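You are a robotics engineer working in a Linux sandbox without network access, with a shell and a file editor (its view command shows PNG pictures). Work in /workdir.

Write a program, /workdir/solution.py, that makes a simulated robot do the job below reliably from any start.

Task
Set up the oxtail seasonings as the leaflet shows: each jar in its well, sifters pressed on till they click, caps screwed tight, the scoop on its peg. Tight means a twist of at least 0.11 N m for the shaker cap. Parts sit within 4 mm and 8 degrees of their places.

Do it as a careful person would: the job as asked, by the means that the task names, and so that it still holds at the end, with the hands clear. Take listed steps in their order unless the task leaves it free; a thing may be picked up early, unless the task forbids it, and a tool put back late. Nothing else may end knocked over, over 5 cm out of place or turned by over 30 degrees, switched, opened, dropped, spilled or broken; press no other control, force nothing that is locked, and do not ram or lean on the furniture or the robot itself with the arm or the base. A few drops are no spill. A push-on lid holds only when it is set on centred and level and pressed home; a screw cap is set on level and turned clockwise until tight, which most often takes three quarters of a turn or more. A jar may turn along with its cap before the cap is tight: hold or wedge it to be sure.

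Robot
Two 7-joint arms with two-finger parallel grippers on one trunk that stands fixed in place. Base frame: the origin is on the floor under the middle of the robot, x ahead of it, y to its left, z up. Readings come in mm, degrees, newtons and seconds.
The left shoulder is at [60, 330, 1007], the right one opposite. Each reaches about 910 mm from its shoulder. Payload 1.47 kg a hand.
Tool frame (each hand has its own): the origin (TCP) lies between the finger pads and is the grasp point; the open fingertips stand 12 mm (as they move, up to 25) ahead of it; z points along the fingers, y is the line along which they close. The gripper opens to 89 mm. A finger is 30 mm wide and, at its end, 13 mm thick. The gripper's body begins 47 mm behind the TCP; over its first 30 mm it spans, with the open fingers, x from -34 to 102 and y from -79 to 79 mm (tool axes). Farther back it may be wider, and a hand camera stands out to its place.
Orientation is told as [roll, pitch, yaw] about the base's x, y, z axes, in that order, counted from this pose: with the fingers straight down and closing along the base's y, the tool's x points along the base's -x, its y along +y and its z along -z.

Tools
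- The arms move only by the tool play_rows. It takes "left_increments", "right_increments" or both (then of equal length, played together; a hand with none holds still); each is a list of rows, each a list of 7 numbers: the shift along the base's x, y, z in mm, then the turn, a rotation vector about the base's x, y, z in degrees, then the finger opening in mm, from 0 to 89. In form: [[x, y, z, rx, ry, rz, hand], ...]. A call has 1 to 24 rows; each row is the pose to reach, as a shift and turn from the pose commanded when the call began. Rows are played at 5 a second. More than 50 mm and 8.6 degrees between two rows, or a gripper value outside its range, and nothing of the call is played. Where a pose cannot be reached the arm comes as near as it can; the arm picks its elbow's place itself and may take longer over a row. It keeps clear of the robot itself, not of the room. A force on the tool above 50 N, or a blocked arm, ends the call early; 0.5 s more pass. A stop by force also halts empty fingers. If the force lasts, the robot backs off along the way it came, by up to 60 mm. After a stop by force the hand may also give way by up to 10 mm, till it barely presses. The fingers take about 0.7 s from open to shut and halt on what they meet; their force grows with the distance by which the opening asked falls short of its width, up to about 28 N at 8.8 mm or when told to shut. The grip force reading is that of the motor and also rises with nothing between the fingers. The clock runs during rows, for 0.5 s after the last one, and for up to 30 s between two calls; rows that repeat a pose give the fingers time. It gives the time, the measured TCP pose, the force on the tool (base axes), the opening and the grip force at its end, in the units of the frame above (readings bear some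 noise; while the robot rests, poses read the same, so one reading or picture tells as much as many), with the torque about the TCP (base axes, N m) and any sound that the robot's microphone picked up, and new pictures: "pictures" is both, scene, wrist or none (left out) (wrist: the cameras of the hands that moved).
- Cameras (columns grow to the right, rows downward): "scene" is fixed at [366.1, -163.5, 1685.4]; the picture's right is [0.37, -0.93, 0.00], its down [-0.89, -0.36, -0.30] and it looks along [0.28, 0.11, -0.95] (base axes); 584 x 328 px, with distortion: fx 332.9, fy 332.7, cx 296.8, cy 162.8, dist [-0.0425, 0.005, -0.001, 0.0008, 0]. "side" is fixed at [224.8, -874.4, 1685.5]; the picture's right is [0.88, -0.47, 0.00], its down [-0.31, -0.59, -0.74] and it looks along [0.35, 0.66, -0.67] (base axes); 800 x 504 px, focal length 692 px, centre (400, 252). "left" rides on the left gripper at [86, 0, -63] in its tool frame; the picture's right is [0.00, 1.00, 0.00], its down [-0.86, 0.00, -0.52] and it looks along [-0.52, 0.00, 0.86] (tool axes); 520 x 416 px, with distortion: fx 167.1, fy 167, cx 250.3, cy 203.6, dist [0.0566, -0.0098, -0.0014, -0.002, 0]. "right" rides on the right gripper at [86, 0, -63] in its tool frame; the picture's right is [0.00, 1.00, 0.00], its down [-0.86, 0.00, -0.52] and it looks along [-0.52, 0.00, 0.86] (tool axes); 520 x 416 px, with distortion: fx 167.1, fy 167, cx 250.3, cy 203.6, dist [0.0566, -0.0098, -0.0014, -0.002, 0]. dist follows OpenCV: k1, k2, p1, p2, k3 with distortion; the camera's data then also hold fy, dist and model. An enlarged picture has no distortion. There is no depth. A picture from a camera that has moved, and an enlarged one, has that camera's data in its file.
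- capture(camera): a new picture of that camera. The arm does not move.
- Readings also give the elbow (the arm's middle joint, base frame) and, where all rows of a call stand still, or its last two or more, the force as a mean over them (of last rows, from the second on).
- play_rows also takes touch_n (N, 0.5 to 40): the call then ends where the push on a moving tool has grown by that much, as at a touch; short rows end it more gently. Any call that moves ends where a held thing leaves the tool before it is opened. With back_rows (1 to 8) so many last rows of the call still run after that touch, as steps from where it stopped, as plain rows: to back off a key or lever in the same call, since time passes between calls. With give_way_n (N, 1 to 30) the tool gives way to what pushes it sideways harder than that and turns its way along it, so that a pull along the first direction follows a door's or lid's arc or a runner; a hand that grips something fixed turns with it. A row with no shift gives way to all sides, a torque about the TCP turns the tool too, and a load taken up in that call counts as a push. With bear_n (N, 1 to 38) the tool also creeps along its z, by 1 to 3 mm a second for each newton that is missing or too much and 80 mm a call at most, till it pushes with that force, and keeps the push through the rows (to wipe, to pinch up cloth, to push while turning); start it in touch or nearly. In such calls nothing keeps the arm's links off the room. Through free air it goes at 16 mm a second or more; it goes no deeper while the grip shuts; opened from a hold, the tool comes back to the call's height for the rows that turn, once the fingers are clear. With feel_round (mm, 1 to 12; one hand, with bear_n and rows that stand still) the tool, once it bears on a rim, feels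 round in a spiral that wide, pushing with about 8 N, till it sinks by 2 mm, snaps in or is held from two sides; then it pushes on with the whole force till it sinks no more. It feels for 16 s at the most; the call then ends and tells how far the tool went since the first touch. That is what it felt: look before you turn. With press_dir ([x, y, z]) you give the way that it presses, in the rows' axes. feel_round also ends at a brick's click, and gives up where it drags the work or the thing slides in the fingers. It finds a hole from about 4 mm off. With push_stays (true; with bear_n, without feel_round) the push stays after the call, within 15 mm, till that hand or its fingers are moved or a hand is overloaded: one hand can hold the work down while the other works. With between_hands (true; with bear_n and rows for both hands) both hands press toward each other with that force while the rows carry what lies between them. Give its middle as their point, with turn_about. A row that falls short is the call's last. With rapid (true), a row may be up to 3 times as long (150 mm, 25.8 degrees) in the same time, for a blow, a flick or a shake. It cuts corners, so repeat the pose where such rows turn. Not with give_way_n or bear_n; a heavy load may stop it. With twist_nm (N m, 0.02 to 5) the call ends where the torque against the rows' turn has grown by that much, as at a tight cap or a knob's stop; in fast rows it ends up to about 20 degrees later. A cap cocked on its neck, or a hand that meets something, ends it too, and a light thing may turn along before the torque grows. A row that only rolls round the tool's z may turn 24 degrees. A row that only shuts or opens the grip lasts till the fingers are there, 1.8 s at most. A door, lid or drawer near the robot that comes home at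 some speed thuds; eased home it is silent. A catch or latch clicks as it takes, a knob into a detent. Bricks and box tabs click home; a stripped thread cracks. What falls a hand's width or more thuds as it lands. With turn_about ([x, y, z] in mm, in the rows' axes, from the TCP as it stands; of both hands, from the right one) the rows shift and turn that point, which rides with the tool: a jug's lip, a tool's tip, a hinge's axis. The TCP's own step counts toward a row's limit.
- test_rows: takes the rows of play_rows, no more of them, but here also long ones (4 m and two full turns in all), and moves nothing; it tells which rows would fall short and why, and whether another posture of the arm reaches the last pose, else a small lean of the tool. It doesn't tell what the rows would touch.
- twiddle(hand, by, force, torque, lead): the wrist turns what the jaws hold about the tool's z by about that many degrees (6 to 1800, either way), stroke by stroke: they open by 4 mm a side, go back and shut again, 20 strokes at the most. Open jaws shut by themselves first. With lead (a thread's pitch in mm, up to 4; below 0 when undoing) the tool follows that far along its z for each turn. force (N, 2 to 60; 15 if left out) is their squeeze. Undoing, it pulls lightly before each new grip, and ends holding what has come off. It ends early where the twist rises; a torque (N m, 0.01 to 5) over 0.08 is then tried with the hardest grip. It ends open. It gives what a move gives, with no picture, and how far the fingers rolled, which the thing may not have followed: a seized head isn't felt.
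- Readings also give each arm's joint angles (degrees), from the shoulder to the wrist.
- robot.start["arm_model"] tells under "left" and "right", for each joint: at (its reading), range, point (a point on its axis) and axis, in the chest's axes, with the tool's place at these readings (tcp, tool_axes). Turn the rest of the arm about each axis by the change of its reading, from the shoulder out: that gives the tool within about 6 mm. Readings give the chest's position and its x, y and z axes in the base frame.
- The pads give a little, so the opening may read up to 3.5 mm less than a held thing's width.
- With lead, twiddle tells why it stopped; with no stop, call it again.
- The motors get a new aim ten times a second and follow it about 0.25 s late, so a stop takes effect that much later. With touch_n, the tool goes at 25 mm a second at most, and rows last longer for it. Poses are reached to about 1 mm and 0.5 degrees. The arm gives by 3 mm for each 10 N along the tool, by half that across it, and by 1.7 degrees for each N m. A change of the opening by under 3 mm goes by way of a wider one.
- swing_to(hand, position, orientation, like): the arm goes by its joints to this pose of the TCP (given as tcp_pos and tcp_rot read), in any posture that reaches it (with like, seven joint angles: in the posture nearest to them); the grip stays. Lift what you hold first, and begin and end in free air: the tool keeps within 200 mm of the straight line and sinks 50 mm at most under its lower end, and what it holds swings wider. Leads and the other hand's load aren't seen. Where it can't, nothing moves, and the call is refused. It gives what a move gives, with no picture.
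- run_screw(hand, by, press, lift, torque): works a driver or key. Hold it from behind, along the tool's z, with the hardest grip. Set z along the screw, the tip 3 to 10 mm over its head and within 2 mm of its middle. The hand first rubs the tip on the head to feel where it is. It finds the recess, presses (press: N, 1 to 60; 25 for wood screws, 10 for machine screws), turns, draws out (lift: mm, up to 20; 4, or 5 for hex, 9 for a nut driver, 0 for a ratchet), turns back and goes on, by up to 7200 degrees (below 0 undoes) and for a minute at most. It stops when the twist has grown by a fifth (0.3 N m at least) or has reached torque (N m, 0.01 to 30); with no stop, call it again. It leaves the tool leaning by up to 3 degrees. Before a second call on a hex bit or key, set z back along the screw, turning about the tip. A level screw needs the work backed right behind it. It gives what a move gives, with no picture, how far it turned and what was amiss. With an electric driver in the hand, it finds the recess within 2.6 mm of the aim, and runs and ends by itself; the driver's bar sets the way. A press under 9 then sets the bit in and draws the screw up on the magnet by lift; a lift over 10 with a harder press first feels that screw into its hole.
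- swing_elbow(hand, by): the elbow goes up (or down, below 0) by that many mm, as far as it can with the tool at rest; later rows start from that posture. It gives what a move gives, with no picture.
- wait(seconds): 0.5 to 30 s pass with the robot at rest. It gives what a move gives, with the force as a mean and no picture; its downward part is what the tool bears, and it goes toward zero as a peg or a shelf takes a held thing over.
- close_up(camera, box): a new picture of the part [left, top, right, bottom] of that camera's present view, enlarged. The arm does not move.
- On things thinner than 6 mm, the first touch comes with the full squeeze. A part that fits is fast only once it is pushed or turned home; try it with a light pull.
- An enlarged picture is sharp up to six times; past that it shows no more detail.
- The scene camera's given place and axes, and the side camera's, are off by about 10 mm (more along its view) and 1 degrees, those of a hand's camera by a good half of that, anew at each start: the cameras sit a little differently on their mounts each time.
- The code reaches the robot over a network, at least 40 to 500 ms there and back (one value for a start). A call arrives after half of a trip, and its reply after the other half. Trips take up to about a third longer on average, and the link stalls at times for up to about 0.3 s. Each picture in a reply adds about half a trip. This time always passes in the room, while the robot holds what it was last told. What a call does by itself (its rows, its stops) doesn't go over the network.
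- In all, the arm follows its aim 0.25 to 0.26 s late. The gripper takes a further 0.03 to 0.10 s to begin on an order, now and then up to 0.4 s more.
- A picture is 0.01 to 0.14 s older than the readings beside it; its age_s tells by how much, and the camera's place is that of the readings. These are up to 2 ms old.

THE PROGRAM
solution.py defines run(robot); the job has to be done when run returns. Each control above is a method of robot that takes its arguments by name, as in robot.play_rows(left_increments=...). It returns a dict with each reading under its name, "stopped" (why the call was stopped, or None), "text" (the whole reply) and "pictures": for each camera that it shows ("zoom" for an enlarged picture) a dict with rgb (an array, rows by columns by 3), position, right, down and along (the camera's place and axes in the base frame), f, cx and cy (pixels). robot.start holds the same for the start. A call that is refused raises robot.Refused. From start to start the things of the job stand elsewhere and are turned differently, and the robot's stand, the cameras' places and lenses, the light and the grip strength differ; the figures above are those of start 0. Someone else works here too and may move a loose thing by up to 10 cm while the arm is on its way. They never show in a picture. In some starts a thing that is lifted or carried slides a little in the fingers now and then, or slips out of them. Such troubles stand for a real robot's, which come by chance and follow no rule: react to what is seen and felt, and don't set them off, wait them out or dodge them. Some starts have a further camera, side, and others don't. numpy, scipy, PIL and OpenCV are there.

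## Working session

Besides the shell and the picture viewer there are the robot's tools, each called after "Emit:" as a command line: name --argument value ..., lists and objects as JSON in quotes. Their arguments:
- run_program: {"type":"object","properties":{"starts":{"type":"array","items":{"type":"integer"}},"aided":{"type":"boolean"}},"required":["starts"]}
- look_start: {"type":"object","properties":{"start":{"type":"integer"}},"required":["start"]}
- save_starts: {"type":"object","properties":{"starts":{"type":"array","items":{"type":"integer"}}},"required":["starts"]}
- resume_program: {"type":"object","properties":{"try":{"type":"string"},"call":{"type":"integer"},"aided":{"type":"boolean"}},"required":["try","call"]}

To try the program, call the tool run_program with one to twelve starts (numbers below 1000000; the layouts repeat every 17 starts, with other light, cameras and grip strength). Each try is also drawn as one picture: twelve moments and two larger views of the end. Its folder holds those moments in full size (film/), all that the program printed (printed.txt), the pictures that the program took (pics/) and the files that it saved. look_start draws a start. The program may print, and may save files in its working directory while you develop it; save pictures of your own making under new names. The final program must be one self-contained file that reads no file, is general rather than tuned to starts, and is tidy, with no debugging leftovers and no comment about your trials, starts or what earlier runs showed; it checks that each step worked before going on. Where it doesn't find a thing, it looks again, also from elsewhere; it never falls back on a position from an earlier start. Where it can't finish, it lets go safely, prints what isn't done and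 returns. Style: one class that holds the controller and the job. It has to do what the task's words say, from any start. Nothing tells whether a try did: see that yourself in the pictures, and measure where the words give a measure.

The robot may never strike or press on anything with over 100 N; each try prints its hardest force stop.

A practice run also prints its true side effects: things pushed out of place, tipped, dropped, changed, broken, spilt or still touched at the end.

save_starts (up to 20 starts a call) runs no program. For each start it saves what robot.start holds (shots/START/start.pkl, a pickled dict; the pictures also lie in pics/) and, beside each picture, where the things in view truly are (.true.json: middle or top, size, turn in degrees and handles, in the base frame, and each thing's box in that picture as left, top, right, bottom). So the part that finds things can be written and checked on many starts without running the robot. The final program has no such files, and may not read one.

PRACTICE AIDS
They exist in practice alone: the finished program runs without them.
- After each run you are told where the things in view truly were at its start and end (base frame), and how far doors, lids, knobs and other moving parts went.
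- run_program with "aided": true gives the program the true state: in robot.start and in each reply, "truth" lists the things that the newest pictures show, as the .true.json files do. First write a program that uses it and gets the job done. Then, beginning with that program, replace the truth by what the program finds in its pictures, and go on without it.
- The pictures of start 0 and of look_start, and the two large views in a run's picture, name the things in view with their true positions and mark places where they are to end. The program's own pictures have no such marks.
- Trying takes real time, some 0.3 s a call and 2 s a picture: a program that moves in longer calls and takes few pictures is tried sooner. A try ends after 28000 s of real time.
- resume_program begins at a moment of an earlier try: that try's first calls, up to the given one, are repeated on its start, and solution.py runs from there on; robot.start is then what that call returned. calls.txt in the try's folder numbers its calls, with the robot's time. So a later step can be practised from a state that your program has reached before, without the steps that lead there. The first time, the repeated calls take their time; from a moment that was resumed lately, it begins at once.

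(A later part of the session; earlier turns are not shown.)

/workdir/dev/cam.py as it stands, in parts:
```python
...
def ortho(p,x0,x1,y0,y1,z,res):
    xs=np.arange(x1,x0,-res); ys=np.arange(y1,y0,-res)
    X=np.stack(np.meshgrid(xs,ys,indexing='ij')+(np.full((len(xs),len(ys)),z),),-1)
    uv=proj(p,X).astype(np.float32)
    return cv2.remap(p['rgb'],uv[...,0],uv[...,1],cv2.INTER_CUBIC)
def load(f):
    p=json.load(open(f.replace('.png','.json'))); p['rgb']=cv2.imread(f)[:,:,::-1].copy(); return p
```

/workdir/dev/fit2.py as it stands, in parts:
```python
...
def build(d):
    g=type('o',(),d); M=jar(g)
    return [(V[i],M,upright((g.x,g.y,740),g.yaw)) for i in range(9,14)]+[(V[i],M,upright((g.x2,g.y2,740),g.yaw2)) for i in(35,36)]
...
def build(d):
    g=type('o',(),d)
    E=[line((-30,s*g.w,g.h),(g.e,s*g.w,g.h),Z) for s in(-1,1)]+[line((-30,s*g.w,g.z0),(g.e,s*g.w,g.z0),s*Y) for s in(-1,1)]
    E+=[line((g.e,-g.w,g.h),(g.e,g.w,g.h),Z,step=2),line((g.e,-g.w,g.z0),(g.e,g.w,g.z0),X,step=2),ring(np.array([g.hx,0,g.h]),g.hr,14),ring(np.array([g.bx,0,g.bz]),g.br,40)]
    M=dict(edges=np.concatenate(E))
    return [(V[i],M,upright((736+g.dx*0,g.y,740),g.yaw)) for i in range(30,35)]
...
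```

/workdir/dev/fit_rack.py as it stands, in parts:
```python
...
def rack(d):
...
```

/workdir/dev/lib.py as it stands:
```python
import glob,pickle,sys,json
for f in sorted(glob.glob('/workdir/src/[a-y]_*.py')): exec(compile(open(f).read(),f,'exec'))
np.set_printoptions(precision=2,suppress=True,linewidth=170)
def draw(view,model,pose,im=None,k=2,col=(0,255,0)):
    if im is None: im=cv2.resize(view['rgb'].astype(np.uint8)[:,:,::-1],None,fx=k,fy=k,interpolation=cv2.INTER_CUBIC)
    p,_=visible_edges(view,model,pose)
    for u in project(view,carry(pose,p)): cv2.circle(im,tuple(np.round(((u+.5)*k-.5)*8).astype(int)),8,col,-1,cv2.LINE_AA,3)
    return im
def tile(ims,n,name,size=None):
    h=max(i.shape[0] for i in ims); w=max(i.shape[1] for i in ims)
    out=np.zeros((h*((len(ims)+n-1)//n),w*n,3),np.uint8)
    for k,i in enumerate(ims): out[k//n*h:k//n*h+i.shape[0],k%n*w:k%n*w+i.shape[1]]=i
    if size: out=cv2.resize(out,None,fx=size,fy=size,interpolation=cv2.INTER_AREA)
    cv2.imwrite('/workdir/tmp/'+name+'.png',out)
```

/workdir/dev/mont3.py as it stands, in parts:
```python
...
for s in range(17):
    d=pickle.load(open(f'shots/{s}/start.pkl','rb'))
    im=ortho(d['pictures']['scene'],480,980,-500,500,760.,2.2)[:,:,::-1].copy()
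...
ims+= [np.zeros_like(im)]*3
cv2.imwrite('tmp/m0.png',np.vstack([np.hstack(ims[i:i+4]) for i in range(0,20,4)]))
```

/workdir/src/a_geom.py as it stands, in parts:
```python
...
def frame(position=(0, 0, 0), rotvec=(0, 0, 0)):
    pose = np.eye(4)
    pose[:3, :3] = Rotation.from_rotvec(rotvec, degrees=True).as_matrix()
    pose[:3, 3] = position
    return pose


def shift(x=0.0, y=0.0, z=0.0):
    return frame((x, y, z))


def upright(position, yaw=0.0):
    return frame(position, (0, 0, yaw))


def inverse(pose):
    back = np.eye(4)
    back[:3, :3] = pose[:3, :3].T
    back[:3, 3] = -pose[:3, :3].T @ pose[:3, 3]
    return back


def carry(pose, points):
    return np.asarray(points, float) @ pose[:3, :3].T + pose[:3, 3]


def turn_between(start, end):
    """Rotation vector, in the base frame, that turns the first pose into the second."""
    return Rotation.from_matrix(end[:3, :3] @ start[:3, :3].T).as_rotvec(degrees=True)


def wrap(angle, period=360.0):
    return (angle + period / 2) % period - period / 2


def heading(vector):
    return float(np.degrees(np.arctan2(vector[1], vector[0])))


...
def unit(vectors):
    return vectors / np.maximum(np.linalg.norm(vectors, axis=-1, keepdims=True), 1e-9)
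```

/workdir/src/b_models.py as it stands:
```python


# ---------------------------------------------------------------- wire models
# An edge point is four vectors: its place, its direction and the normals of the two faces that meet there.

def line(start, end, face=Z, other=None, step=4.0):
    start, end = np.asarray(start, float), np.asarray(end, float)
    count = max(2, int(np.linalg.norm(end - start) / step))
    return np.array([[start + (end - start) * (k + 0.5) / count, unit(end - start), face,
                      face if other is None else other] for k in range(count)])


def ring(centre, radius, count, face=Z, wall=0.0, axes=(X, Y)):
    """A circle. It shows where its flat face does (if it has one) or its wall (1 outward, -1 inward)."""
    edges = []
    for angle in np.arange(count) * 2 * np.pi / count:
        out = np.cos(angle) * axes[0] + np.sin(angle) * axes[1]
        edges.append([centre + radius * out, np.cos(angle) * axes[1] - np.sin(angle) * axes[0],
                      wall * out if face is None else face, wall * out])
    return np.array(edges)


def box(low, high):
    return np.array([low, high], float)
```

View /workdir/tmp/a.png

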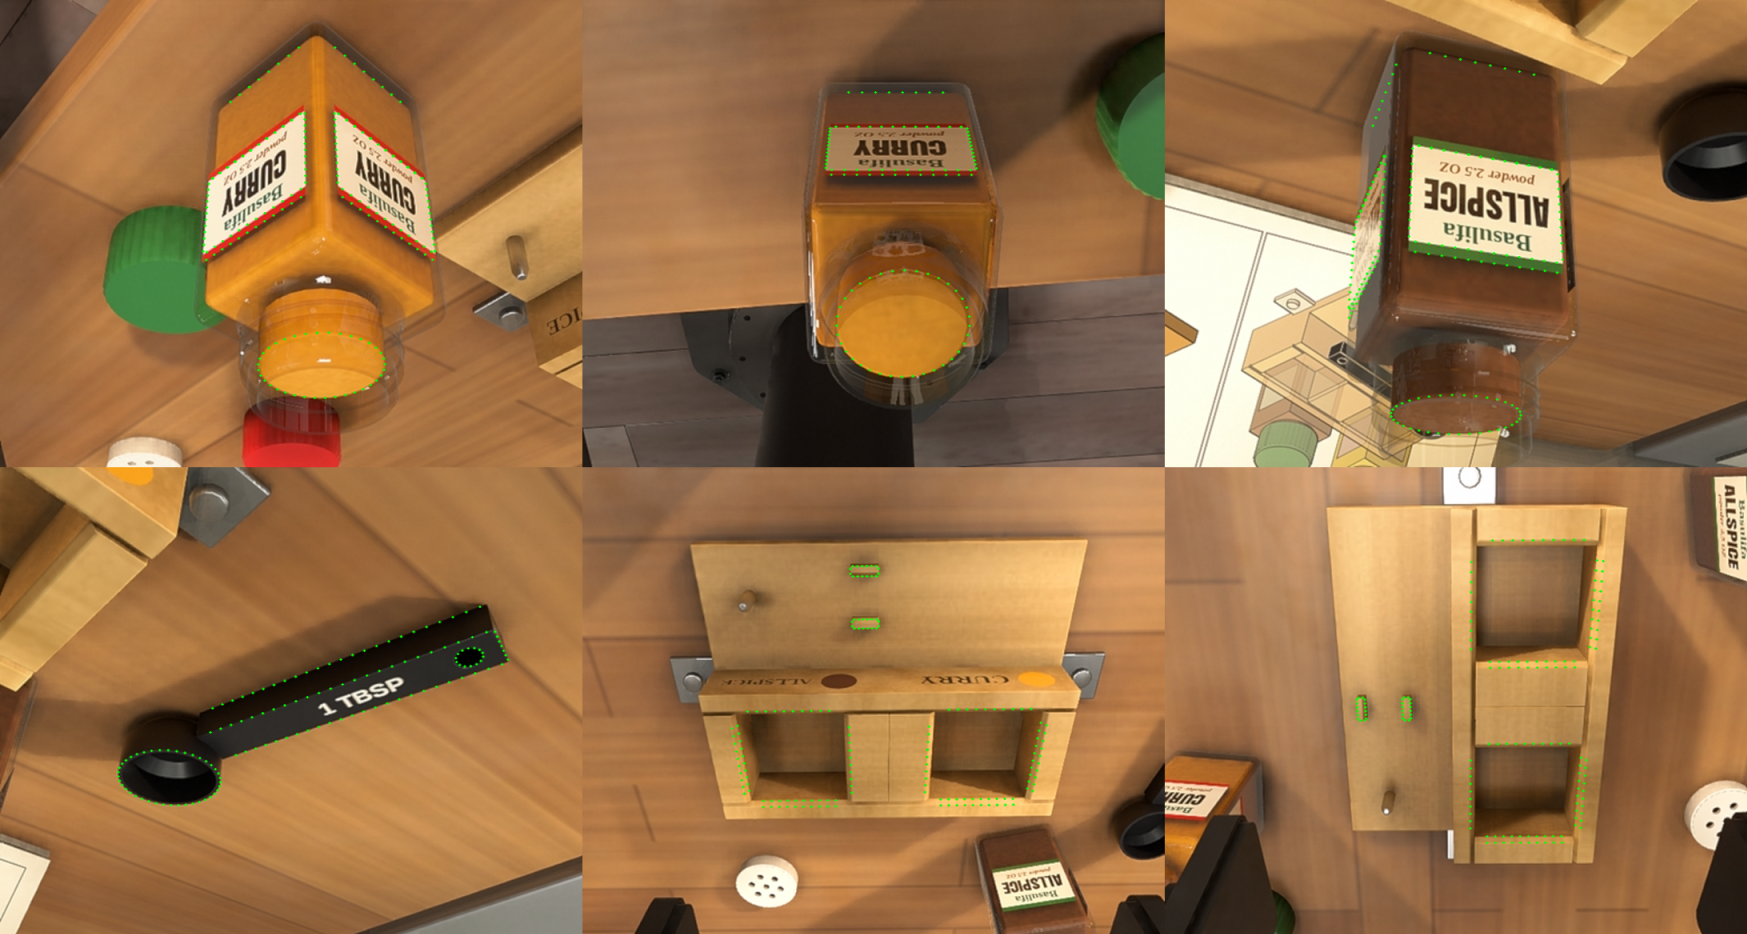

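```bash
cd /workdir
cat >> src/b_models.py <<'E'


def around(edges, turns):
    return np.concatenate([edges @ upright((0, 0, 0), 360.0 * k / turns)[:3, :3].T for k in range(turns)])


# Rack frame: origin on the table under the plate's middle, x from the scoop's ledge toward the wells.
PLATE_TOP, BLOCK_TOP = 7.7, 35.9
WELLS = {'curry': (27.1, 44.0), 'allspice': (27.1, -44.0)}
PEG = (-40.3, -60.2)
JAR_HEIGHT, SIFTER_HEIGHT, CAP_HEIGHT, HANDLE_HEIGHT = 101.0, 9.0, 23.0, 12.0
# Scoop frame: origin under its middle, x from the bowl toward the hole.
HOLE_X, BOWL_X = 60.0, -50.5


def rack_model():
    front, step, back, half = -61.2, -7.1, 61.0, 82.1
    edges = [line((front, -half, PLATE_TOP), (front, half, PLATE_TOP)),
             line((step, -half, PLATE_TOP), (step, half, PLATE_TOP), -X),
             line((step, -half, BLOCK_TOP), (step, half, BLOCK_TOP)),
             line((back, -half, BLOCK_TOP), (back, half, BLOCK_TOP))]
    edges += [ring((step, y, 23.3), 8.0, 20, -X, axes=(Y, Z)) for y in (66.2, -22.3)]
    for side in (-1, 1):
        edges += [line((front, side * half, PLATE_TOP), (step, side * half, PLATE_TOP)),
                  line((step, side * half, BLOCK_TOP), (back, side * half, BLOCK_TOP)),
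                  line((-10.5, side * 104.1, 2.2), (12.3, side * 104.1, 2.2))]
        edges += [line((x, side * 84, 2.2), (x, side * 104.1, 2.2)) for x in (-10.5, 12.3)]
    for x, y in WELLS.values():
        mouth = around(line((24.2, -20, 33.5), (24.2, 20, 33.5), -X), 4)
        mouth[:, 0] += (x, y, 0)
        edges.append(mouth)
    walls = [((step, -half), (0.5, half)), ((54, -half), (back, half)), ((step, -17), (back, 17)),
             ((step, 71), (back, half)), ((step, -half), (back, -71))]
    return dict(edges=np.concatenate(edges),
                solids=[box(np.r_[low, 0] + 0.4, np.r_[high, BLOCK_TOP] - 0.4) for low, high in walls])


def jar_model():
    face = [line((23.3, -18.1, z), (23.3, 18.1, z), X, step=3) for z in (36.7, 61.9)]
    face += [line((23.3, y, 36.7), (23.3, y, 61.9), X, step=2) for y in (-18.1, 18.1)]
    face += [line((21.0, -16, 6.5), (21.0, 16, 6.5), X)]
    return dict(edges=np.concatenate([around(np.concatenate(face), 4), ring(92.3 * Z, 14.8, 32)]), period=90.0)


def sifter_model():
    return dict(edges=np.concatenate([ring(SIFTER_HEIGHT * Z, 19.0, 48), ring(0.3 * Z, 19.0, 48, None, 1)]),
                tubes=[((0, 0), 19.0, 1, 8)], period=None)


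def cap_model():
    return dict(edges=np.concatenate([ring(23.2 * Z, 22.05, 48), ring(0 * Z, 22.9, 48, None, 1)]),
                tubes=[((0, 0), 22.9, 2, 20)], period=None)


def scoop_model():
    half, end = 7.6, 69.4
    edges = [ring((HOLE_X, 0, HANDLE_HEIGHT), 4.0, 12), ring((BOWL_X, 0, 18.1), 17.9, 40),
             line((end, -half, HANDLE_HEIGHT), (end, half, HANDLE_HEIGHT), step=2),
             line((end, -half, 0.2), (end, half, 0.2), X, step=2)]
    for side in (-1, 1):
        edges += [line((-28, side * half, HANDLE_HEIGHT), (end, side * half, HANDLE_HEIGHT)),
                  line((-28, side * half, 0.2), (end, side * half, 0.2), side * Y)]
    return dict(edges=np.concatenate(edges), period=360.0)


MODELS = dict(rack=rack_model(), jar=jar_model(), sifter=sifter_model(), cap=cap_model(), scoop=scoop_model())
E
cat > src/e_plan.py <<'E'


# ---------------------------------------------------------------- the arm's reach and the hand's shape

SIDES = {'left': 1, 'right': -1}
FINGERS_DOWN = frame(rotvec=(0, 180, 0))
WRIST_BACK, WRIST_OFFSET, STRETCH = 247.0, 76.0, 634.0
TWIST_RANGE = (8.0, 340.0)
OPEN = 89.0
BODY = [box((-22, -48, -55), (22, 48, -47)), box((-27, -52, -100), (27, 52, -55)),
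        box((-37, -50, -190), (37, 50, -100)), box((-7, -84, -95), (7, 84, -47)),
        box((-54, -20, -127), (-27, 20, -78))]
CAMERA_BODY = [box((72, -14, -90), (104, 14, -54)), box((37, -6, -130), (75, 6, -88))]


def tool_pose(position, spin=0.0, pitch=0.0, roll=0.0):
    """A positive pitch points the fingers away from the camera's side; the pads stay upright unless it rolls."""
    pose = frame(position)
    pose[:3, :3] = Rotation.from_euler('ZYX', (spin, -pitch, roll), degrees=True).as_matrix()
    return pose @ FINGERS_DOWN


def tool_angles(pose):
    spin, pitch, roll = Rotation.from_matrix((pose @ FINGERS_DOWN)[:3, :3]).as_euler('ZYX', degrees=True)
    return np.array([spin, -pitch, roll])


def stretch(shoulder, pose):
    """Distance from the shoulder to the wrist that this tool pose needs."""
    x, y, z = carry(inverse(pose), shoulder)
    return np.hypot(np.hypot(x, y) - WRIST_OFFSET, z + WRIST_BACK)


def twist(shoulder, pose):
    """Angle of the last joint, counted from its stop where the hand's camera faces the shoulder."""
    x, y, _ = carry(inverse(pose), shoulder)
    return np.sign(shoulder[1]) * heading((x, y)) % 360


def reachable(shoulder, pose, spare=0.0):
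    return stretch(shoulder, pose) < STRETCH - spare and TWIST_RANGE[0] < twist(shoulder, pose) < TWIST_RANGE[1]


def within_reach(shoulder, pose):
    """The pose, drawn level toward the shoulder as far as the arm needs."""
    for _ in range(4):
        excess = stretch(shoulder, pose) - STRETCH
        if excess > 0:
            pose = frame(unit((shoulder - pose[:3, 3]) * (1, 1, 0)) * excess) @ pose
    return pose


def tip_depth(opening):
    """How far the fingertips stand ahead of the TCP."""
    return np.sqrt(55.0 ** 2 - (opening / 2 - 9) ** 2) - 30


def finger_boxes(opening):
    tip, gap = tip_depth(opening), opening / 2
    one = [box((-15, gap, tip - 38), (15, gap + 7, tip)), box((-10, gap, tip - 52), (10, gap + 13, tip - 8)),
           box((-10, gap, tip - 72), (10, gap + 29, tip - 48))]
    return one + [np.sort(part * (1, -1, 1), axis=0) for part in one]


def skin(boxes, pitch):
    """Points spread over the faces of boxes."""
    points = []
    for low, high in boxes:
        grid = np.array(list(itertools.product(*[np.linspace(a, b, int((b - a) / pitch) + 2)
                                                 for a, b in zip(low, high)])))
        points.append(grid[(np.isclose(grid, low) | np.isclose(grid, high)).any(1)])
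    return np.concatenate(points)


BODY_SKIN = skin(BODY + CAMERA_BODY, 13.0)


def hand_skin(opening):
    return np.concatenate([skin(finger_boxes(opening), 9.0), BODY_SKIN])
E
cat > src/z_job.py <<'E'


class Trouble(Exception):
    pass


class Job:
    def __init__(self, robot):
        self.robot = robot
        self.now = robot.start
        self.shoulder = {hand: np.array(robot.start['arm_model'][hand]['point'][0]) + robot.start['chest position']
                         for hand in SIDES}
        self.opening = {hand: OPEN for hand in SIDES}

    def tool(self, hand):
        pose = frame(self.now[hand + '_tcp_pos'])
        pose[:3, :3] = Rotation.from_euler('xyz', self.now[hand + '_tcp_rot'], degrees=True).as_matrix()
        return pose @ FINGERS_DOWN

    def rows(self, hand, poses):
        here = self.tool(hand)
        return [[float(v) for v in (*(pose[:3, 3] - here[:3, 3]), *turn_between(here, pose), self.opening[hand])]
                for pose in poses]

    def play(self, hand, poses, **options):
        self.now = self.robot.play_rows(**{hand + '_increments': self.rows(hand, poses)}, **options)
        return self.now

    def line(self, hand, goal, step=40.0):
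        start = self.tool(hand)
        a, b = tool_angles(start), tool_angles(goal)
        s = self.shoulder[hand]
        now = self.now[hand + '_joint angles'][6] + 180
        want = SIDES[hand] * (twist(s, goal) - now) + wrap(heading(goal[:3, 3] - s) - heading(start[:3, 3] - s))
        b[0] = a[0] + want + wrap(b[0] - a[0] - want)
        n = int(max(np.linalg.norm(goal[:3, 3] - start[:3, 3]) / step, np.linalg.norm(b - a) / 7.5)) + 1
        poses = [tool_pose(start[:3, 3] + (goal[:3, 3] - start[:3, 3]) * k / n, *(a + (b - a) * k / n)) for k in range(1, n + 1)]
        for k in range(0, n, 20):
            part = poses[k:k + 20]
            self.play(hand, part + part[-1:] * 2)

    def err(self, hand, goal):
        t = self.tool(hand)
        return np.round(np.r_[t[:3, 3] - goal[:3, 3], turn_between(goal, t)], 1).tolist()


def run(robot):
    import pickle
    j = Job(robot)
    log = dict(truth=robot.start.get('truth'), pics=[])
    for hand, s in SIDES.items():
        j.line(hand, tool_pose((320, s * 500, 1060), s * 60))
    r = robot.capture(camera='scene'); log['scene'] = r['pictures']['scene']; log['truth2'] = r.get('truth')
    print(r['text'])
    g = tool_pose((680, -100, 900), -40, 8)
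    print(robot.test_rows(right_increments=j.rows('right', [g, shift(90) @ g])))
    for g in (g, tool_pose((560, -250, 920), -120, 0), tool_pose((760, -200, 900), 5, 25)):
        j.line('right', g); print(j.err('right', g), stretch(j.shoulder['right'], g), twist(j.shoulder['right'], g), j.now['right_joint angles'])
        j.now = robot.wait(seconds=1); print('wait', j.err('right', g))
        for k in range(3):
            j.play('right', [g, g]); print('  fix', j.err('right', g))
        g = shift(z=-30) @ g
        j.play('right', [shift(z=z) @ g for z in (25, 20, 15, 10, 5, 0, 0)], touch_n=5); print('down', j.err('right', g))
    print(j.now)
E
cat > dev/build.sh <<'E'
#!/bin/bash
cd /workdir; cat src/*.py > solution.py; for f in "$@"; do cat $f >> solution.py; done; python3 -m py_compile solution.py
E
chmod +x dev/build.sh; dev/build.sh
```

```text
(no output)
```

Emit:
run_program --starts '[0]' --aided true

```text
start 0: the program ran to its end; ended at 44 s after 22 calls; force stops 0; side effects: none; picture: runs/005_start0/film.png
truly, at the start (base frame, mm): square curry jar middle [563.0, -100.0, 790.0], turned 85.0 degrees; square allspice jar middle [813.0, 41.0, 790.0], turned 12.0 degrees; measuring scoop middle [736.0, 124.0, 749.0], turned 165.0 degrees; sifter middle [831.0, -115.0, 744.0], turned -103.0 degrees; shaker cap middle [689.0, -263.0, 751.0], turned -156.0 degrees; sifter middle [654.0, -339.0, 744.0], turned 106.0 degrees; shaker cap middle [571.0, -186.0, 751.0], turned 116.0 degrees
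truly, at the end (base frame, mm): square curry jar middle [563.0, -100.0, 790.0], turned 85.0 degrees; square allspice jar middle [813.0, 41.0, 790.0], turned 12.0 degrees; measuring scoop middle [736.0, 124.0, 749.0], turned 165.0 degrees; sifter middle [831.0, -115.0, 744.0], turned -103.0 degrees; shaker cap middle [689.0, -263.0, 751.0], turned -156.0 degrees; sifter middle [654.0, -339.0, 744.0], turned 106.0 degrees; shaker cap middle [571.0, -186.0, 751.0], turned 116.0 degrees; leaflet middle [989.0, -88.0, 873.0], turned -91.0 degrees; large curried oxtail piece middle [654.0, -525.0, 761.0], turned -70.0 degrees; large curried oxtail piece middle [587.0, -524.0, 761.0], turned 131.0 degrees; pepper sauce pot middle [595.0, 590.0, 756.0], turned -90.0 degrees; marinating rack middle [799.0, -600.0, 761.0], turned -90.0 degrees; large curried oxtail piece middle [654.0, -600.0, 761.0], turned -3.0 degrees; butcher tray middle [620.0, -600.0, 747.0], turned -90.0 degrees; small curried oxtail piece middle [583.0, -598.0, 761.0], turned -70.0 degrees
nt angles': [7.9, 37.7, 3.5, 89.4, -9.2, 28.8, -167.7], 'right_elbow': [279.4, -297.0, 1206.4], "right joints allow a turn about the tool's z of": [360.0, -30.0], 'chest position': [0.0, -0.0, 1007.2], 'chest axes': [[1.0, 0.0, 0.0], [0.0, 1.0, 0.0], [0.0, 0.0, 1.0]], 'truth': [{'name': 'square curry jar', 'centre': [563.0, -100.0, 790.0], 'size': [46.0, 46.0, 101.0], 'yaw': 85.0, 'tilt': 0, 'foot_top_z': [740.0, 841.0]}, {'name': 'square allspice jar', 'centre': [813.0, 41.0, 790.0], 'size': [46.0, 46.0, 101.0], 'yaw': 12.0, 'tilt': 0, 'foot_top_z': [740.0, 841.0]}, {'name': 'measuring scoop', 'centre': [736.0, 124.0, 749.0], 'size': [138.0, 36.0, 18.0], 'yaw': 165.0, 'tilt': 0, 'foot_top_z': [740.0, 758.0]}, {'name':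 'sifter', 'centre': [831.0, -115.0, 744.0], 'size': [38.0, 38.0, 9.0], 'yaw': -103.0, 'tilt': 0, 'foot_top_z': [740.0, 749.0]}, {'name': 'shaker cap', 'centre': [689.0, -263.0, 751.0], 'size': [46.0, 46.0, 23.0], 'yaw': -156.0, 'tilt': 0, 'foot_top_z': [740.0, 763.0]}, {'name': 'sifter', 'centre': [654.0, -339.0, 744.0], 'size': [38.0, 38.0, 9.0], 'yaw': 106.0, 'tilt': 0, 'foot_top_z': [740.0, 749.0]}, {'name': 'shaker cap', 'centre': [571.0, -186.0, 751.0], 'size': [46.0, 46.0, 23.0], 'yaw': 116.0, 'tilt': 0, 'foot_top_z': [740.0, 763.0]}, {'name': 'leaflet', 'centre': [989.0, -88.0, 873.0], 'size': [420.0, 193.0, 265.0], 'yaw': -91.0, 'tilt': 0, 'foot_top_z': [740.0, 1005.0]}, {'name': 'large curried oxtail piece', 'centre': [654.0, -525.0, 761.0], 'size': [47.0, 56.0, 35.0], 'yaw': -70.0, 'tilt': 0, 'foot_top_z': [744.0, 779.0]}, {'name': 'large curried oxtail piece', 'centre': [587.0, -524.0, 761.0], 'size': [47.0, 56.0, 35.0], 'yaw': 131.0, 'tilt': 0, 'foot_top_z': [744.0, 779.0]}, {'name': 'pepper sauce pot', 'centre': [595.0, 590.0, 756.0], 'size': [50.0, 50.0, 33.0], 'yaw': -90.0, 'tilt': 0, 'foot_top_z': [740.0, 773.0]}, {'name': 'marinating rack', 'centre': [799.0, -600.0, 761.0], 'size': [235.0, 149.0, 42.0], 'yaw': -90.0, 'tilt': 0, 'foot_top_z': [740.0, 782.0]}, {'name': 'large curried oxtail piece', 'centre': [654.0, -600.0, 761.0], 'size': [47.0, 56.0, 35.0], 'yaw': -3.0, 'tilt': 0, 'foot_top_z': [744.0, 779.0]}, {'name': 'butcher tray', 'centre': [620.0, -600.0, 747.0], 'size': [235.0, 150.0, 14.0], 'yaw': -90.0, 'tilt': 0, 'foot_top_z': [740.0, 754.0]}, {'name': 'small curried oxtail piece', 'centre': [583.0, -598.0, 761.0], 'size': [39.0, 43.0, 35.0], 'yaw': -70.0, 'tilt': 0, 'foot_top_z': [744.0, 779.0]}], 'pictures': {}}
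```

```bash
cd /workdir; head -c 1500 runs/005_start0/printed.txt
```

```text
taken
{'stopped': None, 'text': 'right hand would fall short: row 2 (row 2: the arm is stretched; short by 21.0 mm and 0.0 degrees; no clear posture reaches the last pose from here; it does with the tool turned by [23.0, -19.0, 4.0] degrees about the base axes)', 'right hand would fall short': 'row 2 (row 2: the arm is stretched; short by 21.0 mm and 0.0 degrees; no clear posture reaches the last pose from here; it does with the tool turned by [23.0, -19.0, 4.0] degrees about the base axes)', 'truth': [{'name': 'square curry jar', 'centre': [563.0, -100.0, 790.0], 'size': [46.0, 46.0, 101.0], 'yaw': 85.0, 'tilt': 0, 'foot_top_z': [740.0, 841.0]}, {'name': 'square allspice jar', 'centre': [813.0, 41.0, 790.0], 'size': [46.0, 46.0, 101.0], 'yaw': 12.0, 'tilt': 0, 'foot_top_z': [740.0, 841.0]}, {'name': 'measuring scoop', 'centre': [736.0, 124.0, 749.0], 'size': [138.0, 36.0, 18.0], 'yaw': 165.0, 'tilt': 0, 'foot_top_z': [740.0, 758.0]}, {'name': 'sifter', 'centre': [831.0, -115.0, 744.0], 'size': [38.0, 38.0, 9.0], 'yaw': -103.0, 'tilt': 0, 'foot_top_z': [740.0, 749.0]}, {'name': 'shaker cap', 'centre': [689.0, -263.0, 751.0], 'size': [46.0, 46.0, 23.0], 'yaw': -156.0, 'tilt': 0, 'foot_top_z': [740.0, 763.0]}, {'name': 'sifter', 'centre': [654.0, -339.0, 744.0], 'size': [38.0, 38.0, 9.0], 'yaw': 106.0, 'tilt': 0, 'foot_top_z': [740.0, 749.0]}, {'name': 'shaker cap', 'centre': [571.0, -186.0, 751.0], 'size': [46.0, 46.0, 23.0], 'yaw': 116.0, 'tilt': 0, 'foot_top_z': [740.0, 763.
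```

```bash
cd /workdir; tail -n +3 runs/005_start0/printed.txt | cut -c1-170 | sed 's/np.float64//g'
```

```text
[0.9, 2.1, -4.0, 0.1, 0.2, 0.3] 584.3483909886122 61.734819640682105 [52.0, 48.5, -46.8, 72.9, 28.9, 67.4, -133.0]
wait [0.9, 1.9, -3.9, 0.1, 0.2, 0.3]
  fix [-0.4, -0.8, 0.3, -0.1, -0.0, -0.2]
  fix [0.8, -0.8, -0.2, -0.1, -0.0, -0.2]
  fix [-0.4, -0.1, 0.1, 0.3, 0.2, 0.3]
down [-0.5, 1.8, 1.8, -0.1, -0.0, -0.2]
[-0.4, -1.6, 0.3, -0.0, 0.1, -0.0] 459.07013350998267 129.0902769208223 [76.3, 32.0, -78.1, 111.4, 34.6, 65.9, -75.6]
wait [-0.3, -1.6, 0.4, -0.0, 0.1, 0.1]
  fix [-0.3, 0.2, 0.2, -0.0, 0.1, 0.1]
  fix [-0.1, 0.3, -0.3, -0.3, -0.3, 0.0]
  fix [-1.0, -0.1, -0.4, 0.3, -0.1, -0.0]
down [0.9, -0.8, -0.8, -0.0, 0.4, -0.0]
[-1.0, 0.8, 1.3, 0.4, 0.1, 0.1] 545.7992841094373 6.54553990616818 [18.0, 35.1, -8.7, 88.7, 4.7, 31.7, -176.5]
wait [-1.1, 0.6, 1.3, 0.4, 0.1, 0.1]
  fix [0.1, 0.4, 0.0, 0.0, -0.1, 0.1]
  fix [0.4, -0.5, 0.0, 0.0, -0.1, 0.1]
  fix [0.2, 0.1, 0.2, 0.0, -0.1, -0.4]
down [-0.5, -0.9, -1.2, -0.2, 0.4, 0.1]
{'stopped': None, 'text': "time: 44.1\nleft_tcp_pos: [319.7, 502.2, 1057.5]\nleft_tcp_rot: [-0.1, 0.0, 59.7]\nleft_force: [1.1, 0.3, 0.5]\nleft_torque: [-0.01, 0.0, 0.0]\
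```

```bash
cd /workdir; python3 - <<'E'
s=open('src/z_job.py').read()
s=s[:s.index('def run(robot):')]
open('src/z_job.py','w').write(s)
E
cat > dev/exp1.py <<'E'
def run(robot):
    j = Job(robot)
    j.line('left', tool_pose((320, 500, 1060), 60))
    for g in (tool_pose((690, -100, 900), -40, 8), tool_pose((720, -30, 900), -10, 14), tool_pose((560, -250, 920), -120, 0), tool_pose((760, -200, 900), 0, 25), tool_pose((650, -40, 900), -270, 0)):
        j.line('right', shift(z=40) @ g); print('at',j.err('right', shift(z=40) @ g), round(stretch(j.shoulder['right'], g)), round(twist(j.shoulder['right'], g)), j.now['right_joint angles'])
        for z in (25,18,12,8,5,3,1.5,0):
            q=shift(z=z)@g
            j.play('right', [q, q]); print('  ',z, j.err('right', q), j.now['right_joint angles'])
        for k in range(4):
            j.play('right', [q, q]); print('  same', j.err('right', q), j.now['right_joint angles'])
E
dev/build.sh dev/exp1.py
```

```text
(no output)
```

Emit:
run_program --starts '[0]'

```text
start 0: the program crashed; ended at 84 s after 55 calls; force stops 0; side effects: none; picture: runs/006_start0/film.png
truly, at the start (base frame, mm): square curry jar middle [563.0, -100.0, 790.0], turned 85.0 degrees; square allspice jar middle [813.0, 41.0, 790.0], turned 12.0 degrees; measuring scoop middle [736.0, 124.0, 749.0], turned 165.0 degrees; sifter middle [831.0, -115.0, 744.0], turned -103.0 degrees; shaker cap middle [689.0, -263.0, 751.0], turned -156.0 degrees; sifter middle [654.0, -339.0, 744.0], turned 106.0 degrees; shaker cap middle [571.0, -186.0, 751.0], turned 116.0 degrees
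truly, at the end (base frame, mm): square curry jar middle [563.0, -100.0, 790.0], turned 85.0 degrees; square allspice jar middle [813.0, 41.0, 790.0], turned 12.0 degrees; measuring scoop middle [736.0, 124.0, 749.0], turned 165.0 degrees; sifter middle [831.0, -115.0, 744.0], turned -103.0 degrees; shaker cap middle [689.0, -263.0, 751.0], turned -156.0 degrees; sifter middle [654.0, -339.0, 744.0], turned 106.0 degrees; shaker cap middle [571.0, -186.0, 751.0], turned 116.0 degrees; leaflet middle [989.0, -88.0, 873.0], turned -91.0 degrees; large curried oxtail piece middle [654.0, -525.0, 761.0], turned -70.0 degrees; pepper sauce pot middle [595.0, 590.0, 756.0], turned -90.0 degrees; large curried oxtail piece middle [587.0, -524.0, 761.0], turned 131.0 degrees
, -78.8]
  same [-0.2, 0.2, 0.7, -0.3, 0.1, -0.0] [77.7, 37.4, -81.8, 110.5, 39.8, 69.0, -78.8]
  same [-0.1, 0.2, -1.3, 0.4, -0.1, 0.0] [77.9, 38.0, -82.3, 110.9, 41.2, 69.0, -79.7]
  same [1.1, 0.0, -0.2, 0.4, -0.1, 0.0] [77.5, 38.0, -82.2, 110.6, 41.2, 69.2, -79.7]
at [-1.1, -1.9, 0.1, 0.1, -0.3, 0.1] 547 12 [30.3, 34.4, -24.2, 86.2, 13.2, 37.4, -175.9]
   25 [0.4, 1.3, 0.5, -0.1, -0.0, 0.1] [27.0, 35.2, -19.5, 86.2, 9.4, 36.0, -173.3]
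   18 [0.3, -0.4, 0.2, -0.2, 0.1, 0.0] [25.2, 35.2, -17.3, 86.8, 7.4, 35.0, -172.2]
   12 [-0.3, 1.1, -0.6, 0.0, -0.3, 0.1] [25.1, 35.4, -17.0, 87.8, 7.6, 33.4, -172.2]
   8 [1.3, -0.5, -0.1, 0.1, 0.2, -0.1] [22.6, 35.8, -14.1, 87.1, 5.1, 33.7, -170.7]
   5 [-1.0, 0.0, 0.4, 0.1, 0.2, -0.1] [21.4, 35.3, -12.4, 87.9, 3.3, 33.1, -169.5]
   3 [0.2, 0.5, -0.2, 0.3, -0.3, -0.1] [21.3, 35.5, -12.2, 88.3, 3.4, 32.0, -169.6]
   1.5 [0.5, -0.4, -0.3, -0.4, -0.0, -0.1] [21.6, 35.9, -12.6, 87.9, 2.9, 32.5, -169.2]
   0 [-1.0, -0.6, -0.2, 0.1, 0.1, -0.1] [18.9, 35.4, -9.3, 88.4, 0.4, 32.2, -167.8]
  same [0.0, 1.1, 0.0, 0.1, 0.2, -0.1] [19.0, 35.7, -9.3, 87.9, 0.4, 32.5, -167.6]
  same [0.2, -0.4, 0.8, -0.2, -0.3, 0.3] [18.9, 35.4, -9.3, 88.5, 0.1, 31.7, -168.0]
  same [0.1, -0.3, 0.5, 0.1, 0.1, -0.1] [18.8, 35.5, -9.2, 88.0, 0.3, 32.4, -167.7]
  same [-0.1, -0.3, -0.5, 0.1, 0.1, -0.1] [18.8, 35.6, -9.2, 88.1, 0.3, 32.3, -167.7]
Traceback (most recent call last):
  File "solution.py", line 421, in run
    j.line('right', shift(z=40) @ g); print('at',j.err('right', shift(z=40) @ g), round(stretch(j.shoulder['right'], g)), round(twist(j.shoulder['right'], g)), j.now['right_joint angles'])
    ~~~~~~^^^^^^^^^^^^^^^^^^^^^^^^^^
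  File "solution.py", line 410, in line
    self.play(hand, part + part[-1:] * 2)
    ~~~~~~~~~^^^^^^^^^^^^^^^^^^^^^^^^^^^^
  File "solution.py", line 396, in play
    self.now = self.robot.play_rows(**{hand + '_increments': self.rows(hand, poses)}, **options)
               ~~~~~~~~~~~~~~~~~~~~^^^^^^^^^^^^^^^^^^^^^^^^^^^^^^^^^^^^^^^^^^^^^^^^^^^^^^^^^^^^^
Refused: row 1 steps farther than a row can; nothing moved
```

```bash
cd /workdir; head -45 runs/006_start0/printed.txt
```

```text
at [0.6, -0.4, 2.8, -0.2, -0.1, -0.0] 593 61 [51.0, 50.2, -51.9, 64.1, 31.7, 75.9, -133.6]
   25 [0.2, 0.7, -2.0, 0.3, 0.0, -0.1] [52.1, 51.3, -52.7, 66.6, 33.7, 73.6, -134.6]
   18 [-0.2, -1.6, -0.7, -0.1, -0.0, -0.0] [52.5, 51.4, -52.7, 67.8, 33.4, 72.6, -134.8]
   12 [0.2, 0.7, -0.3, -0.1, -0.0, 0.1] [52.5, 51.8, -52.3, 67.9, 33.5, 72.0, -134.6]
   8 [0.1, -0.7, -0.5, 0.3, 0.1, 0.0] [52.4, 51.6, -51.9, 68.7, 33.9, 71.3, -135.0]
   5 [-0.3, 0.4, 0.2, -0.2, -0.1, -0.0] [52.8, 51.9, -52.1, 69.0, 33.6, 70.9, -134.7]
   3 [-0.1, -0.6, 0.6, -0.1, -0.2, 0.0] [52.7, 51.9, -52.0, 69.2, 33.6, 70.7, -134.8]
   1.5 [-0.2, 0.7, 0.0, 0.3, 0.1, 0.0] [52.5, 51.9, -51.6, 69.3, 33.9, 70.5, -134.9]
   0 [-0.4, 0.8, 0.3, -0.1, -0.2, 0.0] [52.8, 52.1, -51.8, 69.4, 33.7, 70.3, -134.7]
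  same [-1.0, -0.6, 0.5, -0.1, -0.2, 0.0] [52.9, 51.8, -51.8, 69.8, 33.6, 70.1, -134.9]
  same [1.0, -0.3, -0.6, 0.1, 0.6, -0.0] [51.7, 52.4, -51.2, 68.2, 33.8, 71.3, -134.8]
  same [-0.6, 0.7, -0.5, -0.1, -0.2, 0.0] [52.8, 52.0, -51.6, 69.6, 33.5, 70.1, -134.7]
  same [0.7, 0.2, 0.8, -0.1, -0.2, 0.0] [52.5, 52.1, -51.5, 69.1, 33.5, 70.4, -134.7]
at [-1.0, -0.1, 1.7, 0.2, 0.2, 0.0] 613 36 [49.0, 54.6, -46.2, 54.9, 31.0, 69.8, -156.3]
   25 [0.2, 0.6, -1.2, -0.3, 0.1, 0.0] [49.3, 55.6, -45.7, 56.3, 30.9, 67.7, -156.2]
   18 [-0.3, 0.4, 0.9, 0.3, -0.1, -0.0] [49.9, 55.1, -45.5, 58.3, 31.1, 65.9, -156.6]
   12 [1.2, -0.8, -1.3, 0.1, 0.3, -0.0] [49.3, 56.0, -45.0, 57.7, 31.1, 66.0, -156.6]
   8 [-0.1, -0.3, -0.4, -0.3, -0.4, -0.0] [50.4, 55.5, -45.3, 59.7, 30.9, 64.3, -156.6]
   5 [0.7, -0.5, 0.0, 0.1, 0.3, -0.0] [49.5, 56.1, -44.7, 58.5, 31.1, 65.1, -156.6]
   3 [-0.8, -0.2, 0.1, 0.3, -0.1, -0.0] [50.3, 55.4, -44.9, 60.5, 31.2, 63.6, -156.8]
   1.5 [-0.2, -0.5, -0.3, -0.3, -0.0, -0.1] [50.1, 55.9, -44.8, 59.8, 30.8, 64.1, -156.5]
   0 [0.0, 1.0, 0.2, 0.2, 0.2, -0.1] [49.7, 56.0, -44.4, 59.4, 31.2, 64.2, -156.6]
  same [-0.6, -0.6, -1.0, -0.3, -0.0, -0.1] [50.1, 55.9, -44.7, 60.1, 30.8, 63.7, -156.6]
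  same [1.2, 0.1, 0.6, 0.2, 0.2, 0.4] [49.4, 56.0, -44.1, 59.3, 31.1, 64.0, -157.2]
  same [-0.1, 0.9, -0.4, -0.2, -0.1, -0.0] [51.0, 57.0, -47.1, 59.5, 33.2, 64.5, -157.3]
  same [-0.4, -1.1, 0.8, 0.2, 0.1, -0.1] [51.0, 56.4, -46.9, 60.2, 33.4, 64.3, -157.7]
at [1.6, 0.2, -1.3, -0.2, 0.1, -0.1] 459 129 [79.0, 35.9, -85.3, 106.7, 37.2, 73.8, -77.2]
   25 [0.7, 0.6, 1.1, -0.3, 0.1, -0.0] [78.8, 36.2, -84.3, 108.2, 37.9, 72.1, -77.6]
   18 [-0.5, -1.0, -0.2, 0.5, -0.2, -0.1] [78.9, 36.4, -84.2, 109.6, 39.2, 70.9, -78.7]
   12 [-0.5, -0.1, 0.1, -0.2, 0.1, -0.1] [78.6, 37.1, -83.4, 109.7, 39.2, 70.5, -78.4]
   8 [-1.2, 0.9, 0.0, -0.2, 0.1, -0.1] [78.6, 37.2, -83.0, 110.1, 39.5, 69.9, -78.5]
   5 [0.8, 0.1, 0.7, 0.0, -0.4, 0.4] [78.2, 37.1, -82.6, 110.5, 39.8, 69.1, -79.3]
   3 [0.2, -0.7, -0.6, 0.3, 0.3, -0.1] [77.4, 37.2, -81.9, 110.2, 40.0, 69.5, -79.0]
   1.5 [-1.1, 0.2, 0.1, -0.2, 0.1, -0.1] [78.2, 37.4, -82.3, 110.8, 39.8, 69.1, -78.7]
   0 [0.2, 0.1, -0.8, 0.0, -0.4, -0.1] [78.1, 37.3, -82.0, 111.1, 40.3, 68.3, -79.0]
  same [-0.2, 0.2, 0.7, -0.3, 0.1, -0.0] [77.7, 37.4, -81.8, 110.5, 39.8, 69.0, -78.8]
  same [-0.2, 0.2, 0.7, -0.3, 0.1, -0.0] [77.7, 37.4, -81.8, 110.5, 39.8, 69.0, -78.8]
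  same [-0.1, 0.2, -1.3, 0.4, -0.1, 0.0] [77.9, 38.0, -82.3, 110.9, 41.2, 69.0, -79.7]
  same [1.1, 0.0, -0.2, 0.4, -0.1, 0.0] [77.5, 38.0, -82.2, 110.6, 41.2, 69.2, -79.7]
at [-1.1, -1.9, 0.1, 0.1, -0.3, 0.1] 547 12 [30.3, 34.4, -24.2, 86.2, 13.2, 37.4, -175.9]
   25 [0.4, 1.3, 0.5, -0.1, -0.0, 0.1] [27.0, 35.2, -19.5, 86.2, 9.4, 36.0, -173.3]
   18 [0.3, -0.4, 0.2, -0.2, 0.1, 0.0] [25.2, 35.2, -17.3, 86.8, 7.4, 35.0, -172.2]
   12 [-0.3, 1.1, -0.6, 0.0, -0.3, 0.1] [25.1, 35.4, -17.0, 87.8, 7.6, 33.4, -172.2]
   8 [1.3, -0.5, -0.1, 0.1, 0.2, -0.1] [22.6, 35.8, -14.1, 87.1, 5.1, 33.7, -170.7]
   5 [-1.0, 0.0, 0.4, 0.1, 0.2, -0.1] [21.4, 35.3, -12.4, 87.9, 3.3, 33.1, -169.5]
```

Emit:
save_starts --starts '[17,18,19,20,21,22,23,24,25,26,27,28,29,30,31,32,33,34,35,36]'

```text
shots/17: start.pkl, pics/000_scene.true.json, pics/000_right.true.json, pics/000_left.true.json, pics/000_side.true.json
shots/18: start.pkl, pics/000_scene.true.json, pics/000_right.true.json, pics/000_left.true.json, pics/000_side.true.json
shots/19: start.pkl, pics/000_scene.true.json, pics/000_right.true.json, pics/000_left.true.json, pics/000_side.true.json
shots/20: start.pkl, pics/000_scene.true.json, pics/000_right.true.json, pics/000_left.true.json, pics/000_side.true.json
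shots/21: start.pkl, pics/000_scene.true.json, pics/000_right.true.json, pics/000_left.true.json, pics/000_side.true.json
shots/22: start.pkl, pics/000_scene.true.json, pics/000_right.true.json, pics/000_left.true.json, pics/000_side.true.json
shots/23: start.pkl, pics/000_scene.true.json, pics/000_right.true.json, pics/000_left.true.json, pics/000_side.true.json
shots/24: start.pkl, pics/000_scene.true.json, pics/000_right.true.json, pics/000_left.true.json, pics/000_side.true.json
shots/25: start.pkl, pics/000_scene.true.json, pics/000_right.true.json, pics/000_left.true.json, pics/000_side.true.json
shots/26: start.pkl, pics/000_scene.true.json, pics/000_right.true.json, pics/000_left.true.json, pics/000_side.true.json
shots/27: start.pkl, pics/000_scene.true.json, pics/000_right.true.json, pics/000_left.true.json, pics/000_side.true.json
shots/28: start.pkl, pics/000_scene.true.json, pics/000_right.true.json, pics/000_left.true.json, pics/000_side.true.json
shots/29: start.pkl, pics/000_scene.true.json, pics/000_right.true.json, pics/000_left.true.json, pics/000_side.true.json
shots/30: start.pkl, pics/000_scene.true.json, pics/000_right.true.json, pics/000_left.true.json, pics/000_side.true.json
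shots/31: start.pkl, pics/000_scene.true.json, pics/000_right.true.json, pics/000_left.true.json, pics/000_side.true.json
shots/32: start.pkl, pics/000_scene.true.json, pics/000_right.true.json, pics/000_left.true.json, pics/000_side.true.json
shots/33: start.pkl, pics/000_scene.true.json, pics/000_right.true.json, pics/000_left.true.json, pics/000_side.true.json
shots/34: start.pkl, pics/000_scene.true.json, pics/000_right.true.json, pics/000_left.true.json, pics/000_side.true.json
shots/35: start.pkl, pics/000_scene.true.json, pics/000_right.true.json, pics/000_left.true.json, pics/000_side.true.json
shots/36: start.pkl, pics/000_scene.true.json, pics/000_right.true.json, pics/000_left.true.json, pics/000_side.true.json
```

Emit:
save_starts --starts '[37,38,39,40,41,42,43,44,45,46,47,48,49,50,51,52,53,54,55,56]'

```text
shots/37: start.pkl, pics/000_scene.true.json, pics/000_right.true.json, pics/000_left.true.json, pics/000_side.true.json
shots/38: start.pkl, pics/000_scene.true.json, pics/000_right.true.json, pics/000_left.true.json, pics/000_side.true.json
shots/39: start.pkl, pics/000_scene.true.json, pics/000_right.true.json, pics/000_left.true.json, pics/000_side.true.json
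shots/40: start.pkl, pics/000_scene.true.json, pics/000_right.true.json, pics/000_left.true.json, pics/000_side.true.json
shots/41: start.pkl, pics/000_scene.true.json, pics/000_right.true.json, pics/000_left.true.json, pics/000_side.true.json
shots/42: start.pkl, pics/000_scene.true.json, pics/000_right.true.json, pics/000_left.true.json, pics/000_side.true.json
shots/43: start.pkl, pics/000_scene.true.json, pics/000_right.true.json, pics/000_left.true.json, pics/000_side.true.json
shots/44: start.pkl, pics/000_scene.true.json, pics/000_right.true.json, pics/000_left.true.json, pics/000_side.true.json
shots/45: start.pkl, pics/000_scene.true.json, pics/000_right.true.json, pics/000_left.true.json, pics/000_side.true.json
shots/46: start.pkl, pics/000_scene.true.json, pics/000_right.true.json, pics/000_left.true.json, pics/000_side.true.json
shots/47: start.pkl, pics/000_scene.true.json, pics/000_right.true.json, pics/000_left.true.json, pics/000_side.true.json
shots/48: start.pkl, pics/000_scene.true.json, pics/000_right.true.json, pics/000_left.true.json, pics/000_side.true.json
shots/49: start.pkl, pics/000_scene.true.json, pics/000_right.true.json, pics/000_left.true.json, pics/000_side.true.json
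shots/50: start.pkl, pics/000_scene.true.json, pics/000_right.true.json, pics/000_left.true.json, pics/000_side.true.json
shots/51: start.pkl, pics/000_scene.true.json, pics/000_right.true.json, pics/000_left.true.json, pics/000_side.true.json
shots/52: start.pkl, pics/000_scene.true.json, pics/000_right.true.json, pics/000_left.true.json, pics/000_side.true.json
shots/53: start.pkl, pics/000_scene.true.json, pics/000_right.true.json, pics/000_left.true.json, pics/000_side.true.json
shots/54: start.pkl, pics/000_scene.true.json, pics/000_right.true.json, pics/000_left.true.json, pics/000_side.true.json
shots/55: start.pkl, pics/000_scene.true.json, pics/000_right.true.json, pics/000_left.true.json, pics/000_side.true.json
shots/56: start.pkl, pics/000_scene.true.json, pics/000_right.true.json, pics/000_left.true.json, pics/000_side.true.json
```

```bash
cd /workdir
cat > dev/mont4.py <<'E'
import pickle, numpy as np, cv2, sys
sys.path.insert(0,'dev'); from cam import *
ims=[]
for s in range(17,57):
    d=pickle.load(open(f'shots/{s}/start.pkl','rb'))
    im=ortho(d['pictures']['scene'],480,980,-500,500,760.,2.8)[:,:,::-1].copy()
    cv2.putText(im,str(s)+('' if 'side' in d['pictures'] else ' noside'),(5,25),0,.6,(0,255,255),2)
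    ims.append(im)
cv2.imwrite('tmp/m0.png',np.vstack([np.hstack(ims[i:i+5]) for i in range(0,40,5)]))
E
python3 dev/mont4.py
```

```text
(no output)
```

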